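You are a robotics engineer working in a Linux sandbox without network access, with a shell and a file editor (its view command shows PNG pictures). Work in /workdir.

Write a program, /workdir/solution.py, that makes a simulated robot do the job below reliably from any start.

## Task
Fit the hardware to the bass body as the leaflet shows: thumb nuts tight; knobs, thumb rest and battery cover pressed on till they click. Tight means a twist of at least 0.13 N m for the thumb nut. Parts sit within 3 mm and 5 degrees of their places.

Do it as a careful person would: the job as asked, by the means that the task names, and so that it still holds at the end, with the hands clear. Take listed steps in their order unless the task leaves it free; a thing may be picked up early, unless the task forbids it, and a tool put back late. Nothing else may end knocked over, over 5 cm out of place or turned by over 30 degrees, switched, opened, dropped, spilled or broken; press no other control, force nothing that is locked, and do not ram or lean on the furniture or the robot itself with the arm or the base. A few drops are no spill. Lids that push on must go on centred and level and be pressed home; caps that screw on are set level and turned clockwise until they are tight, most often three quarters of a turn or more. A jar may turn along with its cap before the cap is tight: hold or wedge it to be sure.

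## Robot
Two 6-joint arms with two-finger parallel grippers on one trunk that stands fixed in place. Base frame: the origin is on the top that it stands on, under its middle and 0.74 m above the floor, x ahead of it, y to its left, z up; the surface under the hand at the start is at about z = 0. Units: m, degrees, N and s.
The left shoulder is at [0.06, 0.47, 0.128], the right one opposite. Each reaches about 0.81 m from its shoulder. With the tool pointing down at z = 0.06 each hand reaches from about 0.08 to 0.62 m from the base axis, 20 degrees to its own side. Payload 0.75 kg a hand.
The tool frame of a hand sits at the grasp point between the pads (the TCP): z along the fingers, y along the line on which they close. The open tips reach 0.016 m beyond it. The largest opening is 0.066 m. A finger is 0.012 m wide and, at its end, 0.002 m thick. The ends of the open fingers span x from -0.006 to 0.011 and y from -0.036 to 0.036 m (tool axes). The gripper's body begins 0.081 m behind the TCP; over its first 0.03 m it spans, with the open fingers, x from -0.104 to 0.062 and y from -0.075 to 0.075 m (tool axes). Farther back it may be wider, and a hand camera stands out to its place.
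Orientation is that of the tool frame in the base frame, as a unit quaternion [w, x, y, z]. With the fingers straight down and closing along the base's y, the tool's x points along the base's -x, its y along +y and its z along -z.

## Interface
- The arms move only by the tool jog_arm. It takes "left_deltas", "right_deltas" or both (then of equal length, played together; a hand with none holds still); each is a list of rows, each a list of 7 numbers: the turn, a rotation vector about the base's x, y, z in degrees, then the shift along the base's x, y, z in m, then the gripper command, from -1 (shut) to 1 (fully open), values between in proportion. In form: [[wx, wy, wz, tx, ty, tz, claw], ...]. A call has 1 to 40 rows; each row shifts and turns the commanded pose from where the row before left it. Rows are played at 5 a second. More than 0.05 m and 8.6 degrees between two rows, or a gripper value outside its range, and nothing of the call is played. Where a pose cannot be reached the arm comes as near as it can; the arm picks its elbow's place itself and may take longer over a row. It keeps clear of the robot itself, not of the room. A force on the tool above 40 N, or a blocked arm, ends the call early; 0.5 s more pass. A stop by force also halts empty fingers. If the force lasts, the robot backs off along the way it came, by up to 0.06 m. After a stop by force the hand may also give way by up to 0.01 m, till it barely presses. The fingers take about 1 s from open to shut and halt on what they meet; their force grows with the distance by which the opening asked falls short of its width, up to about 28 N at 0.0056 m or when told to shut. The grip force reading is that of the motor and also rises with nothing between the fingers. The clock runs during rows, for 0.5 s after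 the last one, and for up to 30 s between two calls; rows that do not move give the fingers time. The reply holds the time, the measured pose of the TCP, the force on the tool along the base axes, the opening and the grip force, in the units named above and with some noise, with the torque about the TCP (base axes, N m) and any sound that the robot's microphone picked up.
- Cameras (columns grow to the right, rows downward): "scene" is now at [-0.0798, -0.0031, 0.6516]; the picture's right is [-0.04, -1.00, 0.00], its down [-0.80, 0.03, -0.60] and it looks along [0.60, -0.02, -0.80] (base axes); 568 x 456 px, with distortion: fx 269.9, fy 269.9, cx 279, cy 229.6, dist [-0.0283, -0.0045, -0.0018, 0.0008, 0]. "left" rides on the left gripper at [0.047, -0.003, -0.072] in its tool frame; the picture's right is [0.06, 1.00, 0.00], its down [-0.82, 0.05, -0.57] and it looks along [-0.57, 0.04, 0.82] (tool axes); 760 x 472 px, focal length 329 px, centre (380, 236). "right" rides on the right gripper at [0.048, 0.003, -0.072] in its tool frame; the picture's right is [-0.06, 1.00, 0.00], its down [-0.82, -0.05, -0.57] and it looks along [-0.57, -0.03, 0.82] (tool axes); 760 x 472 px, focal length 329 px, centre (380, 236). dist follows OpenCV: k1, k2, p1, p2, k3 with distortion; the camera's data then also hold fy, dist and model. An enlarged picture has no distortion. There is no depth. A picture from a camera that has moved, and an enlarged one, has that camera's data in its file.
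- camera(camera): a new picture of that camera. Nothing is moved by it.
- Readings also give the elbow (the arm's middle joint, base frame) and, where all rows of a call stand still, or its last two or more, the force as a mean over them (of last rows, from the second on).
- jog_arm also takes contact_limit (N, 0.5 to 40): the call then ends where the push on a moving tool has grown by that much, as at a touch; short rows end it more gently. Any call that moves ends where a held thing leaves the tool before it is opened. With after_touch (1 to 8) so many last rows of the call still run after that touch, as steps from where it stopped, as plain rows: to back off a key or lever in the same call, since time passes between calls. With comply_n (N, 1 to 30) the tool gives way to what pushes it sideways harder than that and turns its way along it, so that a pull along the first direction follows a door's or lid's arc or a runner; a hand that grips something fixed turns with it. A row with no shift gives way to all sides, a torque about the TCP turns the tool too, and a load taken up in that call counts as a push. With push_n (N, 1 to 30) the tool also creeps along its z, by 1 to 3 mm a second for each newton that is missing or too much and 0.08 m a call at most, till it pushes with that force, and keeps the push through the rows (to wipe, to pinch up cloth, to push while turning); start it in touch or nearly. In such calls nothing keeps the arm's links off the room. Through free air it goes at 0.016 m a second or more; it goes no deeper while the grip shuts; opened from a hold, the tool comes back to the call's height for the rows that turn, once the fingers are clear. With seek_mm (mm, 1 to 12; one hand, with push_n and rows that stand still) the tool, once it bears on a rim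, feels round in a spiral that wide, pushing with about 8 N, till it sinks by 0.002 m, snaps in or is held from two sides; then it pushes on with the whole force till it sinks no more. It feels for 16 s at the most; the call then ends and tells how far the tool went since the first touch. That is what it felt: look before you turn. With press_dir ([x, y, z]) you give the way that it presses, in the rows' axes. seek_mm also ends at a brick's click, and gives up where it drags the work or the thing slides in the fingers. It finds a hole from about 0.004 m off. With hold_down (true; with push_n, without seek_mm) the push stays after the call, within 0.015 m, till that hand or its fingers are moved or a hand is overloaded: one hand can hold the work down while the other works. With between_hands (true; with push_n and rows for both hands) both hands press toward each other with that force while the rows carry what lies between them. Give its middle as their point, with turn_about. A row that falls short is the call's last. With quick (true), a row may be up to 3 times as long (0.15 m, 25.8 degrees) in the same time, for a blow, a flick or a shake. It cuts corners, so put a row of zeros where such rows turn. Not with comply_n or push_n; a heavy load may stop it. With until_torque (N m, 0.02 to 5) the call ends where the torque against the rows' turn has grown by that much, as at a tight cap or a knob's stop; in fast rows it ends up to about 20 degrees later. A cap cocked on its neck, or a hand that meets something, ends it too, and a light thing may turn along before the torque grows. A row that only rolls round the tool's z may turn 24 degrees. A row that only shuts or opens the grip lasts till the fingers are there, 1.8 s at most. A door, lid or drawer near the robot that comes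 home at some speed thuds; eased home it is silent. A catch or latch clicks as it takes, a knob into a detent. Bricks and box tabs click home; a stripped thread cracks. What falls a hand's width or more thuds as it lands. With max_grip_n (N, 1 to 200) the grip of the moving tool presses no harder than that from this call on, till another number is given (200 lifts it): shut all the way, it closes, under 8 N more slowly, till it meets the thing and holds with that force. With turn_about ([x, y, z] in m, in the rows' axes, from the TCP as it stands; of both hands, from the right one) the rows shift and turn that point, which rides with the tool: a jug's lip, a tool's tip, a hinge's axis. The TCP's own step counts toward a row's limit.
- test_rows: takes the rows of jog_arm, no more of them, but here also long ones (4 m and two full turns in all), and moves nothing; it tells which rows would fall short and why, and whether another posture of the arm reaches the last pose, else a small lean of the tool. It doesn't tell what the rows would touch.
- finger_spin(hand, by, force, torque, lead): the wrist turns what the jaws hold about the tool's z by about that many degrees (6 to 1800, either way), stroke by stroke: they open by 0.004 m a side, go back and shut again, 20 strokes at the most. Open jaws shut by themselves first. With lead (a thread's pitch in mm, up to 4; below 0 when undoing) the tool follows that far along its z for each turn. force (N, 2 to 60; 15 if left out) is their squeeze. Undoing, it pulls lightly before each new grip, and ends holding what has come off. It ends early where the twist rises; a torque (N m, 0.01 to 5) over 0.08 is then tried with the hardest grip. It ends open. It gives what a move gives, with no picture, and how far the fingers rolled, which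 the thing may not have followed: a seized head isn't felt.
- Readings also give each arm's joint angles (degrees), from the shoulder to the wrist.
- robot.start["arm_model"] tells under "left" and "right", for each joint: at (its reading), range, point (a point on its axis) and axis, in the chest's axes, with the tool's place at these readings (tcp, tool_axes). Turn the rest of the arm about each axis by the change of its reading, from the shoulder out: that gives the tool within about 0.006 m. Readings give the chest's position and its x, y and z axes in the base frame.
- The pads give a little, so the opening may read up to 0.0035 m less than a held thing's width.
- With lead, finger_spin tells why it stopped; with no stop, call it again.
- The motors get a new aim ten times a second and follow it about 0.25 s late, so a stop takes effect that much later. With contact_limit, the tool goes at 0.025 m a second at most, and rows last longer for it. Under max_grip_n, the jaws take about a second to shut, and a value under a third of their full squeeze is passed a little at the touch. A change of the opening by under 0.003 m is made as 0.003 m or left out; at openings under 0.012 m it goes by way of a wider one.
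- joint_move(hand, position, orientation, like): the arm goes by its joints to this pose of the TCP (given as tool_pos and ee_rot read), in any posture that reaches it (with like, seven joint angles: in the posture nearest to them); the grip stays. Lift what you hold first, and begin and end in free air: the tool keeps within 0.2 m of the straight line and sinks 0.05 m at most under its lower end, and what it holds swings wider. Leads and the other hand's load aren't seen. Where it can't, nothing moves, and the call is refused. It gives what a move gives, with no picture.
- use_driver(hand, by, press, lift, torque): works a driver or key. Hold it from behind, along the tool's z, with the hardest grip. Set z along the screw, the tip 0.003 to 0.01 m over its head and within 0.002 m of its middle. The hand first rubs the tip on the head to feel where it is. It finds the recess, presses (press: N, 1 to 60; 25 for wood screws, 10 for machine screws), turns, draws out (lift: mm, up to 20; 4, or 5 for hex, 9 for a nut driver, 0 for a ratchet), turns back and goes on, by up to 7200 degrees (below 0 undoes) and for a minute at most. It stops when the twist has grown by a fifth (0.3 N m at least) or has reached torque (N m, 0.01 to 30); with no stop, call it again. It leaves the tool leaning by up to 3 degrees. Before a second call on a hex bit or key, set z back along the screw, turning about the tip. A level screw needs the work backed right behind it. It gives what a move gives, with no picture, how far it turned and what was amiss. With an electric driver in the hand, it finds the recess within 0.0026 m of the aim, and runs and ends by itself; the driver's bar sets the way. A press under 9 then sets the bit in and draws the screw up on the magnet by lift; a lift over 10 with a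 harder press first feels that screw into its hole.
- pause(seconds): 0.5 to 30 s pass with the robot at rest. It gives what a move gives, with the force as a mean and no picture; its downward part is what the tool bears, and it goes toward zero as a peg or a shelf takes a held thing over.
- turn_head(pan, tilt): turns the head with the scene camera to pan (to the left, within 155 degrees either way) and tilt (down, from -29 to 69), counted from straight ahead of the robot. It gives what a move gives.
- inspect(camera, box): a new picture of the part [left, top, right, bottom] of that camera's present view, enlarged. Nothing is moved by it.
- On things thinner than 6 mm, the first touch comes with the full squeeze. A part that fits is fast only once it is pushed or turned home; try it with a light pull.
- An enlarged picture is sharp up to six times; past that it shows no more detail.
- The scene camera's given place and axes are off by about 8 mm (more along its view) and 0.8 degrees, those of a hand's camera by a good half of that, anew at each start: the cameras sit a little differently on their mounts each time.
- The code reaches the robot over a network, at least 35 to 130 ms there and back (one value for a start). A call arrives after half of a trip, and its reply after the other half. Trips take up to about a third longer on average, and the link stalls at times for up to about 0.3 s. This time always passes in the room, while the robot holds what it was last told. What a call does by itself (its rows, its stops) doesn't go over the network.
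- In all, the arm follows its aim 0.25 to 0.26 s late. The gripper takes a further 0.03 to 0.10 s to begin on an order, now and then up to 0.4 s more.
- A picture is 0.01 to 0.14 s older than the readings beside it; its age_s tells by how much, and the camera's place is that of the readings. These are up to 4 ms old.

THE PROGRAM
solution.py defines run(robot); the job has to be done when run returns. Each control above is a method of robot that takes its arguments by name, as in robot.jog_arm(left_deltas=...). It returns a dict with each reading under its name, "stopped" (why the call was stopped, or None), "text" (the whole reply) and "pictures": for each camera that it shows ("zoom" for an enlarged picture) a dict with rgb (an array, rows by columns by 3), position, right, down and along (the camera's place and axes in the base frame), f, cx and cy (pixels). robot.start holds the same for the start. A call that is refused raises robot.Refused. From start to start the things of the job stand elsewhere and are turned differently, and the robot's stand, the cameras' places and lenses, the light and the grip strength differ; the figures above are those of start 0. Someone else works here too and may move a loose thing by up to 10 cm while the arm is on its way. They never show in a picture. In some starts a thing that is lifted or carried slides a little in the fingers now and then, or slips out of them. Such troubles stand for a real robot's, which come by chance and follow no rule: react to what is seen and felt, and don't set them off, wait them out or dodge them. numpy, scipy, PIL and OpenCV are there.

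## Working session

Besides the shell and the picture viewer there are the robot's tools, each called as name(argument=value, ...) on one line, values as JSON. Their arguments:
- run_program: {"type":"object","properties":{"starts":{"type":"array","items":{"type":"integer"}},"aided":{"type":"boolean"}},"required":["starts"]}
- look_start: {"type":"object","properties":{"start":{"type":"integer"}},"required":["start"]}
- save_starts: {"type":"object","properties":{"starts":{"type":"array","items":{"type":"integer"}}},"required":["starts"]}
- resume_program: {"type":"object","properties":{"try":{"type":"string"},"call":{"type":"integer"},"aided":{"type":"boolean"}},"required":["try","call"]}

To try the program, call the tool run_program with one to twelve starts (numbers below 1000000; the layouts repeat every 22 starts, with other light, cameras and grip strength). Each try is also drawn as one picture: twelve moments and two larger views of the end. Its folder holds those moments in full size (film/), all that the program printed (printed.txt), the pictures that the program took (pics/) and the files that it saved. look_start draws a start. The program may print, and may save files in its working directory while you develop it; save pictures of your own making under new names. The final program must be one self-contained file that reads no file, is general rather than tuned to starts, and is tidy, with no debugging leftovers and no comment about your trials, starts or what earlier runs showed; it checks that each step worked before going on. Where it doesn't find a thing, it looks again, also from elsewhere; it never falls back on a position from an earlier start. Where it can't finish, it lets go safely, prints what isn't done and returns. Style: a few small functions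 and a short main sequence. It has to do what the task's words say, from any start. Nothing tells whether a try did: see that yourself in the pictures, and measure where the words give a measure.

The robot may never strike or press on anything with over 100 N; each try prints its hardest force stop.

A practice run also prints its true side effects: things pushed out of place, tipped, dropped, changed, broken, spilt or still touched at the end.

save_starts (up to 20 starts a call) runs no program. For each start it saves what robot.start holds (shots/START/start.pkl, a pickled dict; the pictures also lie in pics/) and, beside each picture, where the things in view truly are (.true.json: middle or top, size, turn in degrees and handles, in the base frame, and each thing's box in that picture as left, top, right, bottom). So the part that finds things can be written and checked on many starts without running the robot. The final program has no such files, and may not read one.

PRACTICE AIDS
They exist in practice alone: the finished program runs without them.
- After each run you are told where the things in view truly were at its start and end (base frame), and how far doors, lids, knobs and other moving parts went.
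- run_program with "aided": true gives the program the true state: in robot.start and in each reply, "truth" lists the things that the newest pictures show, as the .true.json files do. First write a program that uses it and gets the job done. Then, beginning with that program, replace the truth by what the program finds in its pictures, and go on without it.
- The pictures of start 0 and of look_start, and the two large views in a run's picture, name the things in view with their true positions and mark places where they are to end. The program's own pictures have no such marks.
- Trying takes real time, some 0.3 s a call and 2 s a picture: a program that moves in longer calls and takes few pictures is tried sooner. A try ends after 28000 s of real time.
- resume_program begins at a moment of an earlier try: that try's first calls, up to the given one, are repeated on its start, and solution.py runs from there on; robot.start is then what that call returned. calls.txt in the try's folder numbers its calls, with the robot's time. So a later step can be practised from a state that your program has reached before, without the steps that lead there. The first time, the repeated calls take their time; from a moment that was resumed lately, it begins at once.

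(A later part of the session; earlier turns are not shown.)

```bash
cd /workdir; cat src/a_geometry.py src/b_shapes.py src/c_edges.py
```

```text
"""Fits the hardware to the bass body in the leaflet's order.

Lengths are in mm and angles in radians unless a name says otherwise. Poses are 4 x 4 matrices.
"""
from dataclasses import dataclass, field
from itertools import product

import cv2
import numpy as np
from scipy import ndimage, optimize
from scipy.spatial.transform import Rotation

DEG = np.pi / 180
UP = np.array([0.0, 0.0, 1.0])


class Trouble(Exception):
    """A step did not work."""


# ---------------------------------------------------------------- poses

def pose_of(rotation=None, position=(0, 0, 0)):
    pose = np.eye(4)
    if rotation is not None:
        pose[:3, :3] = rotation
    pose[:3, 3] = position
    return pose


def turn(vector):
    return cv2.Rodrigues(np.array(vector, float))[0]


def upright(x=0.0, y=0.0, z=0.0, yaw=0.0):
    return pose_of(turn([0, 0, yaw]), (x, y, z))


def twist(step):
    """The pose that turns by step[:3] and shifts by step[3:]."""
    return pose_of(turn(step[:3]), step[3:])


def inverse(pose):
    return pose_of(pose[:3, :3].T, -pose[:3, :3].T @ pose[:3, 3])


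def carry(pose, points):
    return np.asarray(points, float) @ pose[:3, :3].T + pose[:3, 3]


def gap(goal, pose):
    """The turn and the shift, in the outer frame's axes, that take pose to goal."""
    return np.r_[Rotation.from_matrix(goal[:3, :3] @ pose[:3, :3].T).as_rotvec(), goal[:3, 3] - pose[:3, 3]]


def moved(pose, step):
    """The pose after a turn about its own origin and a shift, both in the outer frame's axes."""
    return pose_of(turn(step[:3]) @ pose[:3, :3], pose[:3, 3] + step[3:])


def raised(pose, height):
    return pose_of(pose[:3, :3], pose[:3, 3] + height * UP)


def yaw_of(pose):
    return np.arctan2(pose[1, 0], pose[0, 0])


def norm(vector):
    return float(np.linalg.norm(vector))


def spread(turn_deg, shift):
    """Standard deviations of a pose; each argument is one number or three."""
    return np.r_[np.broadcast_to(turn_deg, 3) * DEG, np.broadcast_to(shift, 3)]


# ---------------------------------------------------------------- shapes

def loop(length, width, radius, z, x=0.0, y=0.0):
    """The corners of a level rectangle with rounded corners, anticlockwise."""
    radius = max(min(radius, length / 2, width / 2), 0.01)
    arc = np.linspace(0, np.pi / 2, int(2 + 2.5 * np.sqrt(radius)))
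    points = []
    for quarter, signs in enumerate(((1, 1), (-1, 1), (-1, -1), (1, -1))):
        angles = arc + quarter * np.pi / 2
        middle = np.array([x, y]) + np.array(signs) * [length / 2 - radius, width / 2 - radius]
        points.append(middle + radius * np.c_[np.cos(angles), np.sin(angles)])
    points = np.vstack(points)
    return np.c_[points, np.full(len(points), z)]


def circle(diameter, z, x=0.0, y=0.0):
    return loop(diameter, diameter, diameter / 2, z, x, y)


def block(length, width, radius, bottom, top, fillet=0.0, x=0.0, y=0.0):
    """Points whose hull is an upright block with rounded corners and a filleted top."""
    loops = [loop(length, width, radius, bottom, x, y)]
    for angle in np.linspace(0, np.pi / 2, 4 if fillet else 1):
        inset = fillet * (1 - np.cos(angle))
        loops.append(loop(length - 2 * inset, width - 2 * inset, radius - inset,
                          top - fillet * (1 - np.sin(angle)), x, y))
    return np.vstack(loops)


def post(diameter, bottom, top, fillet=0.0, x=0.0, y=0.0):
    return block(diameter, diameter, diameter / 2, bottom, top, fillet, x, y)


@dataclass
class Shape:
    """Convex solids, each hiding those before it, and closed lines on faces that look up."""
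    solids: list
    marks: list = field(default_factory=list)


def fingers(opening):
    """The two finger wedges in the tool frame."""
    wedge = np.array([(-1.85, 0.27, 15.5), (8.15, 0.27, 15.5), (-1.85, 1.9, 15.5), (8.15, 1.9, 15.5),
                      (19.4, 6.3, -38), (19.4, 23.3, -38), (-18.9, 4.4, -38), (-18.9, 23.3, -38)])
    wedge[:, 1] += opening / 2
    return [wedge, wedge * [1, -1, 1]]


def knuckles(opening):
    """The thick upper parts of the fingers in the tool frame."""
    knuckle = np.array([(x, y + opening / 2, z) for x, z in ((20, -36), (-19, -36), (32, -47), (-26, -55), (30, -58))
                        for y in (4.5, 26)])
    return [knuckle, knuckle * [1, -1, 1]]


# ---------------------------------------------------------------- fitting shapes to pictures

class View:
    """An undistorted picture, its camera's pose, and the pixels that are known to be hidden."""

    def __init__(self, picture, pose):
        self.picture, self.rgb, self.pose = picture, picture["rgb"], pose
        self.f, self.centre = picture["f"], np.array([picture["cx"], picture["cy"]])
        self.smooth = cv2.GaussianBlur(self.rgb.astype(np.float32), (0, 0), 0.8)
        self.hidden = np.zeros(self.rgb.shape[:2], np.uint8)

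    def project(self, points):
        local = (points - self.pose[:3, 3]) @ self.pose[:3, :3]
        return local[..., :2] / np.maximum(local[..., 2:], 1.0) * self.f + self.centre

    def cast(self, pixels, z):
        """The points at height z that the pixels show."""
        pixels = np.asarray(pixels, float)
        rays = np.insert((pixels - self.centre) / self.f, 2, 1.0, axis=-1) @ self.pose[:3, :3].T
        return self.pose[:3, 3] + rays * (z - self.pose[2, 3]) / rays[..., 2:]

    def scale(self, point):
        """Pixels per mm at a point."""
        return self.f / max((point - self.pose[:3, 3]) @ self.pose[:3, 2], 1.0)

    def shows(self, pixels, border=3):
        height, width = self.hidden.shape
        x, y = np.moveaxis(np.rint(pixels).astype(int), -1, 0)
        within = (x >= border) & (x < width - border) & (y >= border) & (y < height - border)
        return within & (self.hidden[np.clip(y, 0, height - 1), np.clip(x, 0, width - 1)] == 0)

    def hide(self, solids, pose, margin=1.0):
        for solid in solids:
            points = carry(pose, solid)
            hull = cv2.convexHull(np.rint(self.project(points)).astype(np.int32))
            cv2.fillConvexPoly(self.hidden, hull, 1)
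            cv2.polylines(self.hidden, [hull], True, 1, int(2 * margin * self.scale(points.mean(0))) + 1)

    def sample(self, pixels):
        return cv2.remap(self.smooth, pixels.astype(np.float32), None, cv2.INTER_CUBIC,
                         borderMode=cv2.BORDER_REPLICATE)


def along_loop(points, pixels, spacing):
    """Evenly spaced points of a closed line, and the line's outward normals in the picture."""
    steps = np.roll(pixels, -1, 0) - pixels
    lengths = np.hypot(*steps.T) + 1e-9
    ends = np.cumsum(lengths)
    count = int(np.clip(ends[-1] / spacing, 6, 400))
    at = (np.arange(count) + 0.5) * ends[-1] / count
    side = np.searchsorted(ends, at)
    share = 1 - (ends[side] - at) / lengths[side]
    sense = np.sign(np.sum(pixels[:, 0] * steps[:, 1] - pixels[:, 1] * steps[:, 0]))
    normals = sense * np.c_[steps[side, 1], -steps[side, 0]] / lengths[side, None]
    return points[side] + share[:, None] * (np.roll(points, -1, 0) - points)[side], normals


def depth_inside(hull, pixels):
    """How far pixels lie inside a convex polygon."""
    sides = np.roll(hull, -1, 0) - hull
    sides /= np.hypot(*sides.T)[:, None] + 1e-9
    offsets = pixels[:, None] - hull
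    return (sides[:, 0] * offsets[..., 1] - sides[:, 1] * offsets[..., 0]).min(1)


def outline(view, shape, pose, spacing):
    """Visible edge points in the shape's frame, their normals, and whether they lie on its outer contour."""
    hulls, curves = [], []
    for solid in shape.solids:
        pixels = view.project(carry(pose, solid))
        corners = cv2.convexHull(pixels.astype(np.float32), returnPoints=False).ravel()
        hulls.append(pixels[corners])
        curves.append((solid[corners], pixels[corners], len(hulls)))
    eye = carry(inverse(pose), view.pose[:3, 3])
    for mark in shape.marks:
        if eye[2] > mark[0, 2] + 0.15 * norm(eye):
            level = sum(solid[:, 2].max() < mark[0, 2] + 0.5 for solid in shape.solids)
            curves.append((mark, view.project(carry(pose, mark)), level))
    found = []
    for index, (points, pixels, level) in enumerate(curves):
        points, normals = along_loop(points, pixels, spacing)
        pixels = view.project(carry(pose, points))
        inside = np.array([depth_inside(hull, pixels) for hull in hulls]).reshape(len(hulls), len(points))
        keep = (inside[level:] < -0.5).all(0)
        outer = (inside[:level] < 0.5).all(0) & (index < len(hulls))
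        found.append((points[keep], normals[keep], outer[keep]))
    return [np.concatenate(column) for column in zip(*found)]


def contrast(change, level):
    """The strength of a colour change against the local brightness; changes of hue count more."""
    relative = change / (level + 25)
    grey = relative.mean(-1)
    return np.sqrt(grey ** 2 + 3 * ((relative - grey[..., None]) ** 2).sum(-1))


def edge_peaks(view, pixels, normals, reach):
    """Places and strengths of the edges that cross each normal within reach."""
    steps = np.arange(-reach - 2, reach + 3)
    lines = pixels[:, None] + steps[:, None] * normals[:, None]
    tangents = 1.5 * normals[:, None, ::-1] * [1, -1]
    profile = sum(view.sample(lines + side * tangents) for side in (-1, 0, 1)) / 3
    level = ndimage.uniform_filter1d(profile, 13, axis=1)
    strength = contrast(profile[:, 2:] - profile[:, :-2], level[:, 1:-1])
    slope = np.linalg.norm(profile[:, 2:] - profile[:, :-2], axis=2)
    before, here, after = slope[:, :-2], slope[:, 1:-1], slope[:, 2:]
    peak = (here > before) & (here >= after) & view.shows(lines[:, 2:-2])
    places = steps[2:-2] + peak * (after - before) / (2 * np.maximum(2 * here - before - after, 1e-6))
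    return places, strength[:, 1:-1] * peak


def pixel_rates(view, points, normals, origin):
    """Motion of points along their normals per unit turn about the origin and per unit shift."""
    local = (points - view.pose[:3, 3]) @ view.pose[:3, :3]
    rates = np.c_[normals, -(normals * local[:, :2]).sum(1) / local[:, 2]] * view.f / local[:, 2:]
    rates = rates @ view.pose[:3, :3].T
    return np.c_[np.cross(points - origin, rates), rates]


@dataclass
class Fit:
    pose: np.ndarray
    support: float = 0.0
    strength: float = 0.0
    seen: float = 0.0


def refine(view, shape, pose, doubt, reach, axes=None, start=None):
    """Fits a pose to the edges within reach (mm); doubt is how far it may leave the given one along axes."""
    to_world = np.kron(np.eye(2), np.eye(3) if axes is None else axes) * doubt
    prior, pose = pose, pose if start is None else start
    scale = view.scale(pose[:3, 3])
    spacing = np.clip(scale, 2.5, 6)
    for width in np.geomspace(max(reach * scale, 2), 2, 4):
        points, normals, _ = outline(view, shape, pose, spacing)
        points = carry(pose, points)
        shown = view.shows(view.project(points))
        if shown.sum() < 8:
            return Fit(pose)
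        points, normals = points[shown], normals[shown]
        places, strengths = edge_peaks(view, view.project(points), normals, int(1.5 * width) + 1)
        rates = pixel_rates(view, points, normals, pose[:3, 3]) @ to_world
        known = np.linalg.solve(to_world, gap(pose, prior))
        step, rows = np.zeros(6), np.arange(len(points))
        for blur in np.linspace(0.7, 0.35, 4) * width:
            misses = places - (rates @ step)[:, None]
            best = np.argmax(strengths * np.exp(-0.5 * (misses / blur) ** 2), 1)
            firm = strengths[rows, best] ** 2 / (strengths[rows, best] ** 2 + 0.05 ** 2)
            weights = 0.3 * firm / (1 + (misses[rows, best] / blur) ** 2) ** 2
            step = np.linalg.solve(rates.T * weights @ rates + np.eye(6),
                                   rates.T @ (weights * places[rows, best]) - known)
        pose = moved(pose, to_world @ step)
    close = np.exp(-0.5 * (misses[rows, best] / max(0.8, 0.25 * scale)) ** 2)
    return Fit(pose, np.mean(close * firm), np.mean(close * np.minimum(strengths[rows, best], 0.6)), shown.mean())


def edge_maps(view, pixel, half, shrink):
    """Edge evidence in eight directions around a pixel, in a picture shrunk by a whole factor."""
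    size = 2 * int(half / shrink) + 1
    grid = np.stack(np.meshgrid(*2 * [(np.arange(size * shrink) - (size * shrink - 1) / 2)]), -1) + pixel
    patch = cv2.resize(view.sample(grid), (size, size), interpolation=cv2.INTER_AREA)
    level = cv2.blur(patch, (5, 5))
    dx, dy = cv2.Sobel(patch, -1, 1, 0) / 4, cv2.Sobel(patch, -1, 0, 1) / 4
    angles = np.arange(8) * np.pi / 8
    strength = np.array([contrast(dx * np.cos(a) + dy * np.sin(a), level) for a in angles])
    total = strength.max(0)
    ridge = total / (cv2.dilate(total, np.ones((3, 3))) + 1e-6)
    evidence = (strength / (total + 1e-6)) ** 6 * ridge ** 2 * total ** 2 / (total ** 2 + 0.07 ** 2)
    shown = view.shows(grid[shrink // 2::shrink, shrink // 2::shrink])
    return np.where(shown, evidence, 0.15).astype(np.float32)


def search(view, shape, poses, radius, step=1.0, count=3):
    """The best few of the given poses when each is slid about within radius on its level."""
    centre = poses[0][:3, 3]
    scale = view.scale(centre)
    shrink = max(1, round(step * scale))
    extent = max(np.linalg.norm(points, axis=1).max() for points in shape.solids + shape.marks)
    middle = view.project(centre)
    maps = edge_maps(view, middle, min(1.5 * scale * (radius + extent), 500), shrink)
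    size = maps.shape[1]
    ticks = np.arange(-int(radius / step), int(radius / step) + 1) * step
    shifts = np.array([(x, y, 0) for x in ticks for y in ticks if np.hypot(x, y) <= radius], np.float32)
    results = []
    for pose in poses:
        points, normals, _ = outline(view, shape, pose, max(2.5, scale * extent / 12))
        pixels = view.project(shifts[:, None] + carry(pose, points))
        cells = np.clip(np.rint((pixels - middle) / shrink).astype(int) + size // 2, 0, size - 1)
        bins = np.rint(np.arctan2(normals[:, 1], normals[:, 0]) * 8 / np.pi).astype(int) % 8
        scores = maps[bins, cells[..., 1], cells[..., 0]].mean(1)
        for _ in range(count):
            best = scores.argmax()
            results.append((scores[best], moved(pose, np.r_[0, 0, 0, shifts[best]])))
            scores[np.linalg.norm(shifts - shifts[best], axis=1) < 2.5 * step] = 0
    results.sort(key=lambda result: -result[0])
    return [pose for _, pose in results[:count]]
```

```bash
cd /workdir; cat src/d_kit.py src/e_body.py
```

```text
# ---------------------------------------------------------------- the kit

# The body's frame lies on its top face in the middle of the first pickup pocket, x toward the tail.
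BODY_TOP = 40.0
BODY_RIM = np.array([
    (-172, 92), (-166, 104), (-150, 112), (-87, 118), (-31, 104), (0, 102), (20, 108), (93, 132), (135, 136),
    (170, 132), (200, 122), (222, 105), (234, 60), (240, -10), (236, -63), (222, -120), (214, -130), (196, -140),
    (140, -148), (71, -138), (45, -132), (0, -113), (-30, -112), (-85, -117), (-110, -112), (-122, -99),
    (-114, -87), (-85, -79), (-75, -62), (-85, -46), (-122, -36), (-124, 0), (-122, 34), (-104, 48), (-104, 62),
    (-124, 67), (-150, 78)], float)
BODY_SLOPES = [loop(90, 64, 4, 0, -94, 0), np.array([(170, 140, 0), (245, 140, 0), (245, 20, 0)], float)]
POCKETS = [(loop(39, 101, 3, 0), 14), (loop(39, 101, 3, 0, 85), 14), (loop(49.4, 27.4, 0, 0, 99, 98), 22),
           (loop(107, 28, 3, 0, 123, -101), 13)]
STUDS = ([post(6, 0, 16, 1, x, -101) for x in (51, 195)] + [post(6, 0, 13, 1, 177, y) for y in (-58, 58)]
         + [post(5, 0, 8, 1, x, 70) for x in (-1, 31)])
BODY = Shape([], [rim for rim, _ in POCKETS])

SHAFTS = (-36, 0, 36)
STRINGS = (-28.5, -9.5, 9.5, 28.5)
SHAPES = {
    "battery": Shape([block(45.6, 26.4, 1.6, 0, 17.5, 1.3, x=-1.4)], [loop(0, 23, 0, 17.5, x=11.4)]),
    "preamp": Shape([block(50, 26, 1, 0, 17.5, 1)], [circle(9, 17.8, x) for x in (-12, 12)]),
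    "pickup": Shape([block(38, 100, 4, 0, 27.7, 1.5)], [circle(8.3, 28, x, y) for x in (-8.5, 8.5) for y in STRINGS]),
    "control plate": Shape([block(170, 38, 11, 12, 15.5, 1)] + [post(10.7, 15.5, 18, 0, x) for x in SHAFTS]
                           + [post(5.8, 18, 32.5, 0.7, x) for x in SHAFTS],
                           [circle(6.8, 15.5, x) for x in (-72, 72)]),
    "bridge plate": Shape([block(52, 138, 4.5, 0, 5, 0.5), block(52, 84, 2.5, 5, 12, 0.7)],
                          [circle(6.6, 5, 0, y) for y in (-58, 58)] + [loop(30.8, 14.8, 0, 12, 0, y) for y in STRINGS]),
    "thumb nut": Shape([post(13, 0, 5.5), np.vstack([post(20.2, 5.5, 14.6), circle(19, 16)])],
                       [circle(6.8, 16), circle(19, 16)]),
    "saddle": Shape([block(30, 14, 1, 0, 16.7, 1)],
                    [loop(27, 2, 0, 16.8)] + [circle(2.6, 16.8, x, y) for x in (-8, 8) for y in (-3.6, 3.6)]),
    "knob": Shape([np.vstack([post(19.4, 0, 14.6), circle(13, 16.7), circle(5, 17.9)])]),
    "thumb rest": Shape([block(52, 14, 4, 0, 14.5, 1.6)], [circle(5.7, 14.6, x) for x in (-16, 16)]),
    "battery cover": Shape([block(48, 26, 1, 0, 4.5), block(58, 36, 3, 4.5, 12.5, 1)]),
}


@dataclass
class Kind:
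    """What is common to parts of one name. Their frame lies in the middle of their foot."""
    name: str
    colour: str
    ways: int  # turns about z in which it looks and fits the same; 0 if it is round
    places: list  # x, y and z of its foot in the body's frame
    travel: float  # how far above its place it first meets the body
    tips: float  # height of the fingertips above its foot
    sink: float = 0.5  # how far it may slide home by itself when the fingers can follow no farther
    fixing: str = "lay"

    def __post_init__(self):
        self.shape = SHAPES[self.name]
        self.points = np.vstack(self.shape.solids)
        self.size = self.points.max(0) - self.points.min(0)
        self.height = self.points[:, 2].max()
        self.places = [upright(*place) for place in self.places]
        self.turns = np.array([upright(yaw=2 * np.pi * i / (self.ways or 12)) for i in range(self.ways or 12)])


KINDS = [
    Kind("battery", "red", 1, [(99, 98, -22)], 22, 11, 14),
    Kind("preamp", "blue", 2, [(123, -101, -32)], 32, 11, 10),
    Kind("pickup", "black", 2, [(0, 0, -14), (85, 0, -14)], 14, 17),
    Kind("control plate", "pale", 2, [(123, -101, -12)], 16, 11, 3),
    Kind("bridge plate", "pale", 2, [(177, 0, 0)], 13, 3),
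    Kind("thumb nut", "brass", 0, [(51, -101, 3.5), (195, -101, 3.5), (177, -58, 5), (177, 58, 5)], 12.5, 9,
         fixing="screw"),
    Kind("saddle", "brass", 2, [(177, y, 5) for y in STRINGS], 7, 9),
    Kind("knob", "black", 0, [(123 + x, -101, 7) for x in SHAFTS], 13.5, 6, fixing="click"),
    Kind("thumb rest", "black", 2, [(15, 70, 0)], 8, 5, fixing="click"),
    Kind("battery cover", "black", 2, [(99, 98, -4.5)], 4.5, 6.5, fixing="click"),
]


@dataclass(eq=False)
class Part:
    kind: Kind
    pose: np.ndarray
    place: np.ndarray = None  # where in the body's frame it has been fitted


LEAFLET = np.array([(x, y, z) for x, z in ((0, 0), (151, 262)) for y in (-212, 212)], float)
SHOULDERS = {"left": np.array([60.0, 470.0]), "right": np.array([60.0, -470.0])}
ROBOT_FEET = [post(100, 0, 60)] + [post(diameter, 0, top, 0, *shoulder) for shoulder in SHOULDERS.values()
                                   for diameter, top in ((215, 15), (150, 80), (100, 160))]


# ---------------------------------------------------------------- finding the body

def join_tiles(tiles, pose):
    """One view made of overlapping enlarged pictures from one camera, their exposures matched."""
    f = max(tile["f"] for tile in tiles)
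    boxes = [np.r_[-tile["cx"], -tile["cy"], tile["rgb"].shape[1] - tile["cx"], tile["rgb"].shape[0] - tile["cy"]]
             * f / tile["f"] for tile in tiles]
    low, high = np.min(boxes, 0)[:2], np.max(boxes, 0)[2:]
    size = tuple((high - low).astype(int))
    total, weight = np.zeros(size[::-1] + (3,), np.float32), np.full(size[::-1] + (1,), 1e-6, np.float32)
    for tile, box in zip(tiles, boxes):
        warp = np.c_[np.eye(2) * f / tile["f"], box[:2] - low]
        rgb = cv2.warpAffine(tile["rgb"].astype(np.float32), warp, size, flags=cv2.INTER_CUBIC)
        inner = np.pad(np.ones(np.subtract(tile["rgb"].shape[:2], 6), np.uint8), 3)
        share = cv2.warpAffine(cv2.distanceTransform(inner, cv2.DIST_L1, 3), warp, size)[..., None]
        both = ((share > 1) & (weight > 1))[..., 0]
        if both.any():
            rgb *= (total[both] / weight[both]).mean(0) / rgb[both].mean(0)
        total += rgb * share
        weight += share
    view = View({"rgb": np.clip(total / weight, 0, 255).astype(np.uint8), "f": f, "cx": -low[0], "cy": -low[1]}, pose)
    view.hidden[weight[..., 0] < 1] = 1
    return view


def flatten(view, image, frame, corner, size, cell):
    """The image resampled on the plane z = 0 of a frame; columns go along its x and rows along its y."""
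    lens = np.array([[view.f, 0, view.centre[0]], [0, view.f, view.centre[1]], [0, 0, 1]])
    cells = np.array([[cell, 0, corner[0]], [0, cell, corner[1]], [0, 0, 0], [0, 0, 1]])
    warp = lens @ (inverse(view.pose) @ frame)[:3] @ cells
    flat = cv2.warpPerspective(image, warp, size, flags=cv2.INTER_LINEAR | cv2.WARP_INVERSE_MAP)
    shown = cv2.warpPerspective(1 - view.hidden, warp, size, flags=cv2.INTER_NEAREST | cv2.WARP_INVERSE_MAP)
    ahead = warp[2, 0] * np.arange(size[0]) + warp[2, 1] * np.arange(size[1])[:, None] + warp[2, 2] > 10
    return flat, (shown > 0) & ahead


def paint(image, points, corner, cell, value):
    cv2.fillPoly(image, [np.rint((points[:, :2] - corner) / cell * 8).astype(np.int32)], value, shift=3)


def find_body(view):
    """The body's level pose, from its amber colour, its outline and its pockets."""
    corner, cell = np.array([0, -450]), 4
    flat, _ = flatten(view, view.smooth, upright(z=BODY_TOP), corner, (175, 225), cell)
    amber = np.log((flat[..., 0] + 10) / (flat[..., 2] + 10))
    amber = np.clip(amber - np.median(amber), 0, 0.4)
    rim = np.c_[BODY_RIM, np.zeros(len(BODY_RIM))]
    guesses = []
    for yaw in np.arange(0, 360, 3) * DEG:
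        stamp = np.zeros((141, 141), np.float32)
        paint(stamp, carry(upright(yaw=yaw), rim), -70 * cell, cell, 1)
        stamp -= 0.7 * cv2.dilate(stamp, np.ones((13, 13)))
        _, score, _, place = cv2.minMaxLoc(cv2.filter2D(amber, -1, stamp, borderType=cv2.BORDER_CONSTANT))
        guesses.append((score, *(corner + cell * np.array(place)), BODY_TOP, yaw))
    guess = upright(*max(guesses)[1:])
    poses = [guess @ upright(z=z, yaw=yaw * DEG) for yaw in np.arange(-4, 4.1) for z in (-15, 0, 15)]
    fits = [refine(view, BODY, pose, spread(1, 10), 3) for pose in search(view, BODY, poses, 20, 2, 4)]
    return max(fits, key=lambda fit: fit.support)


def levelled(camera, body):
    """The camera's and the body's poses, moved together so that the body lies level on the table."""
    level = upright(*body[:2, 3], BODY_TOP, yaw_of(body))
    return level @ inverse(body) @ camera, level


class Grain:
    """The wood grain of the body's top, by which any camera that sees it can be placed."""
    CORNER, SPAN = np.array([-190.0, -180.0]), np.array([470, 350])
    COARSE, FINE = 1.2, 0.4

    def __init__(self, view, body):
        self.maps = {}
        for cell in (self.COARSE, self.FINE):
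            top = np.zeros((self.SPAN / cell).astype(int)[::-1], np.uint8)
            paint(top, BODY_RIM, self.CORNER, cell, 1)
            for patch in BODY_SLOPES:
                paint(top, patch, self.CORNER, cell, 0)
            top = cv2.distanceTransform(top, cv2.DIST_L2, 3) * cell > 8
            view.hide(STUDS + [rim for rim, _ in POCKETS], body, 2)
            self.maps[cell] = self.figure(view, body, cell, top)

    def figure(self, view, body, cell, top=True):
        """The fine detail of the top as the view shows it, and where it is valid."""
        image = cv2.GaussianBlur(view.rgb[..., :2].mean(2, np.float32), (0, 0),
                                 np.clip(0.4 * cell * view.f / norm(view.pose[2, 3] - BODY_TOP), 0.3, 3))
        grey, valid = flatten(view, np.log(image + 10), body, self.CORNER, tuple((self.SPAN / cell).astype(int)), cell)
        valid = (valid & top).astype(np.float32)
        near, wide = (cv2.GaussianBlur(grey * valid, (0, 0), width / cell)
                      / (cv2.GaussianBlur(valid, (0, 0), width / cell) + 1e-6) for width in (0.4, 3))
        return (near - wide) * valid, valid

    def match(self, view, body, cell, half, reach):
        """Points of the top and the pixels at which the view shows them."""
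        known, known_valid = self.maps[cell]
        seen, seen_valid = self.figure(view, body, cell, known_valid > 0 if reach < 10 else True)
        whole = cv2.blur(known_valid * seen_valid, (2 * half + 1,) * 2) > (0.97 if reach < 10 else 0.75)
        edge, pairs = half + reach, []
        places = np.argwhere(whole[edge:-edge:half, edge:-edge:half]) * half + edge
        places = places[::len(places) // 500 + 1]
        for y, x in places:
            scores = cv2.matchTemplate(seen[y - edge:y + edge + 1, x - edge:x + edge + 1],
                                       known[y - half:y + half + 1, x - half:x + half + 1], cv2.TM_CCOEFF_NORMED)
            _, best, _, (i, j) = cv2.minMaxLoc(scores)
            if best > 0.55 and 0 < i < 2 * reach and 0 < j < 2 * reach:
                pairs.append((x, y, *(np.array([x + i, y + j]) - reach + summit(scores[j - 1:j + 2, i - 1:i + 2]))))
        pairs = np.array(pairs, float).reshape(-1, 2, 2)
        if len(pairs) >= 8:
            _, agree = cv2.findHomography(pairs[:, 0], pairs[:, 1], cv2.RANSAC, 2.0 if cell > 1 else 1.0)
            pairs = pairs[(agree.ravel() > 0) & (agree.sum() > 0.2 * len(places) or reach > 9)]
        points = np.insert(pairs * cell + self.CORNER, 2, 0, axis=2)
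        return points[:, 0], view.project(carry(body, points[:, 1]))

    def search(self, view, body, reach=40):
        """The body's pose, slid and turned on its level, at which its grain agrees best with the view."""
        known, _ = self.maps[self.COARSE]
        known, edge, results = np.clip(known, -0.04, 0.04), int(reach / self.COARSE), []
        for yaw in np.arange(-8, 8.1) * DEG:
            seen, valid = self.figure(view, body @ upright(yaw=yaw), self.COARSE)
            seen = np.clip(seen, -0.04, 0.04)
            shared, power = (cv2.matchTemplate(np.pad(image, edge), pattern, cv2.TM_CCORR)
                             for image, pattern in ((seen, known), (valid, known ** 2)))
            _, score, _, place = cv2.minMaxLoc(shared / np.sqrt(np.maximum(power, 0) + 0.2))
            results.append((score, yaw, *(np.array(place) - edge) * self.COARSE))
        _, yaw, x, y = max(results)
        return body @ upright(yaw=yaw) @ upright(x, y)

    def place_camera(self, view, body, doubt, rough=False):
        """Corrects the view's pose against the body; returns how many patches of grain agree."""
        stages = [(self.COARSE, 12, 30), (self.COARSE, 10, 6)] * rough + [(self.FINE, 10, 9), (self.FINE, 10, 4)]
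        given = view.pose
        for stage in stages:
            points, pixels = self.match(view, body, *stage)
            if len(points) < 8:
                view.pose = given
                return 0
            points = carry(body, points)
            noise = 0.2 * stage[0] / self.FINE * view.scale(points.mean(0)) * max(1, np.sqrt(len(points) / 30))

            def misses(step):
                view.pose = moved(given, step * doubt)
                return np.r_[(view.project(points) - pixels).ravel() / noise, step]

            misses(optimize.least_squares(misses, gap(view.pose, given) / doubt, loss="soft_l1").x)
        return len(points)


def summit(values):
    """Where the paraboloid through 3 x 3 values peaks, from their middle."""
    slope = np.array([values[1, 2] - values[1, 0], values[2, 1] - values[0, 1]]) / 2
    skew = (values[2, 2] + values[0, 0] - values[0, 2] - values[2, 0]) / 4
    bend = np.array([[values[1, ::2].sum(), skew], [skew, values[::2, 1].sum()]]) - np.eye(2) * 2.00001 * values[1, 1]
    return np.clip(-np.linalg.solve(bend, slope), -1, 1)
```

```bash
cd /workdir; cat src/f_parts.py src/g_arm.py
```

```text
# ---------------------------------------------------------------- finding the room and the loose parts

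def find_leaflet(view):
    shape = Shape([LEAFLET])
    poses = search(view, shape, [upright(550, 0, 0, yaw * DEG) for yaw in np.arange(-15, 15.1, 1.5)], 220, 5, 4)
    fits = [refine(view, shape, pose, spread((0.1, 0.1, 3), (20, 20, 0.5)), 8) for pose in poses]
    return max(fits, key=lambda fit: fit.support)


def find_table(view):
    """The y of the table's right and left edges and the x of its far one, each seen as a dark crease."""
    def crease(corner, size, axis):
        grey, shown = flatten(view, np.log(view.smooth.mean(2) + 10), np.eye(4), corner, size, 2)
        dip = ndimage.gaussian_filter1d(grey, 2.5, axis=1 - axis, order=2)
        dip *= ndimage.minimum_filter(shown, 15)
        return corner[axis] + 2 * np.argmax(np.clip(dip, -0.01, 0.01).mean(axis))

    return crease((250, -760), (200, 110), 1), crease((250, 480), (200, 110), 1), crease((660, -560), (90, 550), 0)


def colour_maps(view):
    """For each colour of the kit, how well each pixel has it, judged against the table around it."""
    small = cv2.resize(view.rgb, None, fx=0.25, fy=0.25, interpolation=cv2.INTER_AREA)
    covered = cv2.resize(view.hidden, small.shape[1::-1], interpolation=cv2.INTER_NEAREST)
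    small = small[tuple(ndimage.distance_transform_edt(covered, return_distances=False, return_indices=True))]
    table = cv2.resize(cv2.medianBlur(small, 2 * int(view.f / 45) + 1), view.rgb.shape[1::-1])
    r, g, b = np.moveaxis(np.log((view.smooth + 10) / (table + np.float32(10))), 2, 0)
    light, cool, green = (r + g + b) / 3, b - r, g - (r + b) / 2

    def above(value, low, high):
        return np.clip((value - low) / (high - low), 0, 1) * (view.hidden == 0)

    maps = {"black": above(-light, 0.5, 0.9) * above(cool, -0.5, -0.3) * above(-cool, -0.9, -0.6),
            "blue": above(cool, 0.6, 0.9),
            "brass": above(-cool, 0.15, 0.45) * above(green, -0.05, 0.05),
            "pale": above(cool, 0.06, 0.14) * above(light, -1.1, -0.8) * above(-cool, -0.9, -0.6),
            "red": above(-green, 0.25, 0.45) * above(-cool, 0.2, 0.5)}
    return maps


def silhouette(view, points, margin=0):
    mask = np.zeros_like(view.hidden)
    hull = cv2.convexHull(np.rint(view.project(points)).astype(np.int32))
    cv2.fillConvexPoly(mask, hull, 1)
    if margin:
        cv2.polylines(mask, [hull], True, 1, int(2 * margin * view.scale(points.mean(0))) + 1)
    return (mask > 0) & (view.hidden == 0)


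def colour_match(view, kind, pose, maps):
    """Near 1 where the part's colour fills its outline and ends there."""
    colour = np.maximum(maps["red"], maps["pale"]) if kind.colour == "red" else maps[kind.colour]
    points = carry(pose, np.vstack(kind.shape.solids[:2]))
    inside = silhouette(view, points)
    around = silhouette(view, points, 5) & ~silhouette(view, points, 1.5)
    if not inside.any() or not around.any():
        return 0.0
    return min(1.0, 0.25 + colour[inside].mean()) * (1 - colour[around].mean()) ** 2


def seeds(view, kind, maps, count):
    """The pixels around which the part's colour is thickest."""
    width = 8 if kind.colour == "red" else np.sqrt(kind.size[0] * kind.size[1]) / 3
    blur = width * view.f / 800
    density = cv2.GaussianBlur(maps[kind.colour], (0, 0), blur)
    peaks = np.argwhere((density == cv2.dilate(density, np.ones((int(2 * blur),) * 2))) & (density > 0.1))
    return peaks[np.argsort(-density[tuple(peaks.T)])[:count], ::-1]


def turns_of(kind, step_mm):
    """Yaws that tell the kind's poses apart, spaced so that its ends move by about the step."""
    if not kind.ways:
        return [0.0]
    count = int(np.pi * kind.size[:2].max() / step_mm / kind.ways)
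    return np.arange(count) * 2 * np.pi / kind.ways / count


def find_kind(view, kind, count, maps):
    """Up to count poses of parts of one kind that stand on the table, with their scores."""
    found = []
    mark = upright(-16) if kind.colour == "red" else np.eye(4)
    for pixel in seeds(view, kind, maps, count + 6):
        x, y, _ = view.cast(pixel, 0.7 * kind.height)
        poses = [upright(x, y, 0, yaw) @ mark for yaw in turns_of(kind, 2.5)]
        poses = search(view, kind.shape, poses, 6 + kind.size[:2].max() / 4, 1.5)
        fits = [refine(view, kind.shape, pose, spread((0.1, 0.1, 4), (5, 5, 1)), 2) for pose in poses]
        found += [(fit.support * colour_match(view, kind, fit.pose, maps) * fit.seen ** 0.5, fit.pose) for fit in fits]
    best = []
    for score, pose in sorted(found, key=lambda entry: -entry[0]):
        if score > 0.25 and all(norm(pose[:2, 3] - other[:2, 3]) > 0.9 * kind.size[:2].min() for _, other in best):
            best.append((score, pose))
    return best[:count]


# ---------------------------------------------------------------- the arms

UPPER_ARM, FOREARM, WRIST_TO_TCP, SHOULDER_HEIGHT = np.array([59.55, 0.0, 300.0]), 300.0, 200.0, 128.0
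JOINT_LOW = np.array([-170, -100, 19, -120, 15, -170]) * DEG
JOINT_HIGH = np.array([170, 68.5, 170, 120, 122, 170]) * DEG
FULL_OPENING = 66.0
TIPS = np.array([3.2, 0.0, 15.5])
FINGERS_DOWN = np.diag([-1.0, 1.0, -1.0, 1.0])


def about(axis, angles):
    """Rotation matrices about the y axis (1) or the z axis (2), for any number of angles."""
    i, j = (2, 0) if axis == 1 else (0, 1)
    matrices = np.zeros(np.shape(angles) + (3, 3))
    matrices[..., axis, axis] = 1
    matrices[..., i, i] = matrices[..., j, j] = np.cos(angles)
    matrices[..., j, i], matrices[..., i, j] = np.sin(angles), -np.sin(angles)
    return matrices


def forward(shoulder, joints):
    """The tool's pose, and the places of the upper arm's bend, the elbow and the wrist."""
    q = np.moveaxis(joints, -1, 0)
    upper = about(2, q[0]) @ about(1, q[1])
    fore = upper @ about(1, q[2])
    hand = fore @ about(2, q[3]) @ about(1, q[4]) @ about(2, q[5])
    elbow = shoulder + upper @ UPPER_ARM
    wrist = elbow + FOREARM * fore[..., 2]
    pose = np.zeros(hand.shape[:-2] + (4, 4))
    pose[..., :3, :3], pose[..., :3, 3], pose[..., 3, 3] = hand, wrist + WRIST_TO_TCP * hand[..., 2], 1
    return pose, (shoulder + UPPER_ARM[2] * upper[..., 2], elbow, wrist)


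def solve_joints(shoulder, poses):
    """Elbow-up joint angles for tool poses; a pose that is too far gets a straight arm."""
    x, y, z = np.moveaxis(poses[..., :3, 3] - WRIST_TO_TCP * poses[..., :3, 2] - shoulder, -1, 0)
    upper, bend = norm(UPPER_ARM), np.arctan2(UPPER_ARM[0], UPPER_ARM[2])
    fold = np.arccos(np.clip((x * x + y * y + z * z - upper ** 2 - FOREARM ** 2) / (2 * upper * FOREARM), -1, 1))
    waist = np.arctan2(y, x)
    lift = np.arctan2(np.hypot(x, y), z) - np.arctan2(FOREARM * np.sin(fold), upper + FOREARM * np.cos(fold)) - bend
    hand = np.swapaxes(about(2, waist) @ about(1, lift + fold + bend), -1, -2) @ poses[..., :3, :3]
    return np.stack([waist, lift, fold + bend, np.arctan2(hand[..., 1, 2], hand[..., 0, 2]),
                     np.arccos(np.clip(hand[..., 2, 2], -1, 1)), np.arctan2(hand[..., 2, 1], -hand[..., 2, 0])], -1)


def picture_pose(picture):
    axes = Rotation.from_matrix(np.array([picture["right"], picture["down"], picture["along"]]).T)
    return pose_of(axes.as_matrix(), 1000 * np.array(picture["position"]))


class Arm:
    """One arm. Its joints are soft, so it knows how they are read, how they sag and how they stick."""
    SAG = np.array([0, 0, 1.15, 0, -0.55, 0]) * DEG
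    STICK = np.array([0.14, 0.72, 0.25, 0.15, 0.05, 0.13]) * DEG
    RUN_UP = np.array([1, 1.5, 3.5, -2.5, -3, 2]) * DEG

    def __init__(self, robot, hand):
        self.robot, self.hand = robot, hand
        self.signs = np.array([1, 1, 1, 1, 1, 1] if hand == "right" else [-1, 1, 1, -1, 1, -1])
        self.nominal_shoulder = np.r_[SHOULDERS[hand], SHOULDER_HEIGHT]
        self.shoulder, self.offsets = self.nominal_shoulder, np.zeros(6)
        self.take_reading(robot.start)
        self.mount = inverse(forward(self.shoulder, self.read)[0]) @ picture_pose(robot.start["pictures"][hand])
        self.eye = self.mount
        self.slack, self.claw = np.zeros(6), FULL_OPENING
        self.held, self.grip = None, None

    def take_reading(self, reply):
        """Notes the joint angles, made more exact than they are rounded by the reading of the tool's pose."""
        self.reply, self.opening = reply, 1000 * reply[self.hand + "_grip_width"]
        rounded = np.delete(reply[self.hand + "_joint angles"], 2) * DEG * self.signs
        rotation = Rotation.from_quat(np.roll(reply[self.hand + "_ee_rot"], -1)).as_matrix()
        poses = forward(self.nominal_shoulder, rounded + np.vstack([np.zeros(6), 1e-4 * np.eye(6)]))[0]
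        rates = np.array([gap(other, poses[0]) / 1e-4 / spread(0.07, 0.1) for other in poses[1:]])
        miss = gap(pose_of(rotation, 1000 * np.array(reply[self.hand + "_tool_pos"])), poses[0]) / spread(0.07, 0.1)
        self.read = rounded + np.linalg.solve(rates @ rates.T + np.eye(6) / (0.05 * DEG) ** 2, rates @ miss)

    @property
    def joints(self):
        return self.read + self.offsets

    @property
    def tool(self):
        return forward(self.shoulder, self.joints)[0]

    def solve(self, poses):
        return solve_joints(self.shoulder, poses)

    def room_to_move(self, joints):
        """The least angle that is left to a joint's limit, as commanded or in truth."""
        both = np.stack([joints, joints - self.offsets - self.SAG])
        return np.minimum(both - JOINT_LOW, JOINT_HIGH - both).min((0, -1))

    def call(self, control, **arguments):
        try:
            self.take_reading(getattr(self.robot, control)(**arguments))
        except self.robot.Refused as refusal:
            raise Trouble(f"{control} was refused: {refusal}") from refusal
        return self.reply

    def play(self, steps, **options):
        """Plays steps of the commanded pose and returns why they were stopped, if they were."""
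        claw = float(np.clip(2 * self.claw / FULL_OPENING - 1, -1, 1))
        rows = [[*(step[:3] / DEG).tolist(), *(step[3:] / 1000).tolist(), claw] for step in steps]
        for first in range(0, len(rows), 40):
            reply = self.call("jog_arm", **{self.hand + "_deltas": rows[first:first + 40]}, **options)
            if reply["stopped"]:
                return reply["stopped"]
        return None

    def follow(self, path, **options):
        """Moves through joint angles, one per row, allowing for the play in each joint."""
        aims, slack, last = [self.joints + self.slack * self.STICK], self.slack, self.joints
        for joints in path:
            slack = np.clip(slack + (joints - last) / self.STICK * 4, -1, 1)
            aims.append(joints + slack * self.STICK)
            last = joints
        poses = forward(self.nominal_shoulder, np.array(aims) - self.offsets - self.SAG)[0]
        self.slack, steps = slack, []
        for before, after in zip(poses, poses[1:]):
            step = gap(after, before)
            count = int(max(norm(step[:3]) / (8.4 * DEG), norm(step[3:]) / 48)) + 1
            steps += [step / count] * count
        return self.play(steps + [np.zeros(6)], **options)

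    def glide(self, goal, pace=8, **options):
        """Moves the tool along a straight line by about pace mm a row, easing in at the end."""
        start = self.tool
        step = gap(goal, start)
        shares = eased(max(norm(step[3:]) / pace, norm(step[:3]) / (4 * DEG)))
        return self.follow(self.solve(np.array([moved(start, share * step) for share in shares])), **options)

    def settle(self, goal, within, tries=5):
        """Runs up to the goal from one side again and again till the tool stands over it within so many mm."""
        joints = self.solve(goal)
        run_up = self.RUN_UP * [1, 1, np.clip((joints[2] - JOINT_LOW[2]) / self.RUN_UP[2], 0.3, 1), 1, 1, 1]
        for _ in range(tries):
            away = [self.joints + share * (joints - run_up - self.joints) for share in (0.5, 1, 1)]
            stopped = self.follow(away + [joints - (1 - share) * run_up for share in eased(3)])
            miss = gap(goal, self.tool)
            if stopped or (norm(miss[3:5]) < within and abs(miss[5]) < 2.5 and norm(miss[:3]) < within * DEG):
                break
        return miss

    def set_opening(self, opening, **options):
        self.claw = min(opening, FULL_OPENING)
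        self.play(np.zeros((1, 6)), **options)

    def look(self, around=None, zoom=1.0):
        """A view from the hand's camera with the fingers marked as hidden; enlarged around a point if asked."""
        if zoom == 1:
            picture = self.robot.camera(camera=self.hand)["pictures"][self.hand]
        else:
            plain = View(self.robot.start["pictures"][self.hand], self.tool @ self.eye)
            picture = enlarge(self.robot, self.hand, plain.project(around), plain.rgb.shape, zoom)
        return self.view(picture)

    def view(self, picture):
        view = View(picture, self.tool @ self.eye)
        view.hide(fingers(self.opening) + knuckles(self.opening), self.tool, 0.4)
        return view


def eased(rows):
    """Shares of a way, one per row, that start gently and end slowly."""
    time = np.linspace(0, 1, int(1.5 * rows) + 3)[1:]
    return 1 - (1 - time) ** 2 * (1 + 2 * time)


def enlarge(robot, camera, pixel, shape, zoom):
    size = np.array(shape[1::-1])
    half = size / zoom / 2
    middle = np.clip(pixel, half, size - half)
    box = [int(edge) for edge in np.r_[middle - half, middle + half]]
    return robot.inspect(camera=camera, box=box)["pictures"]["zoom"]
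```

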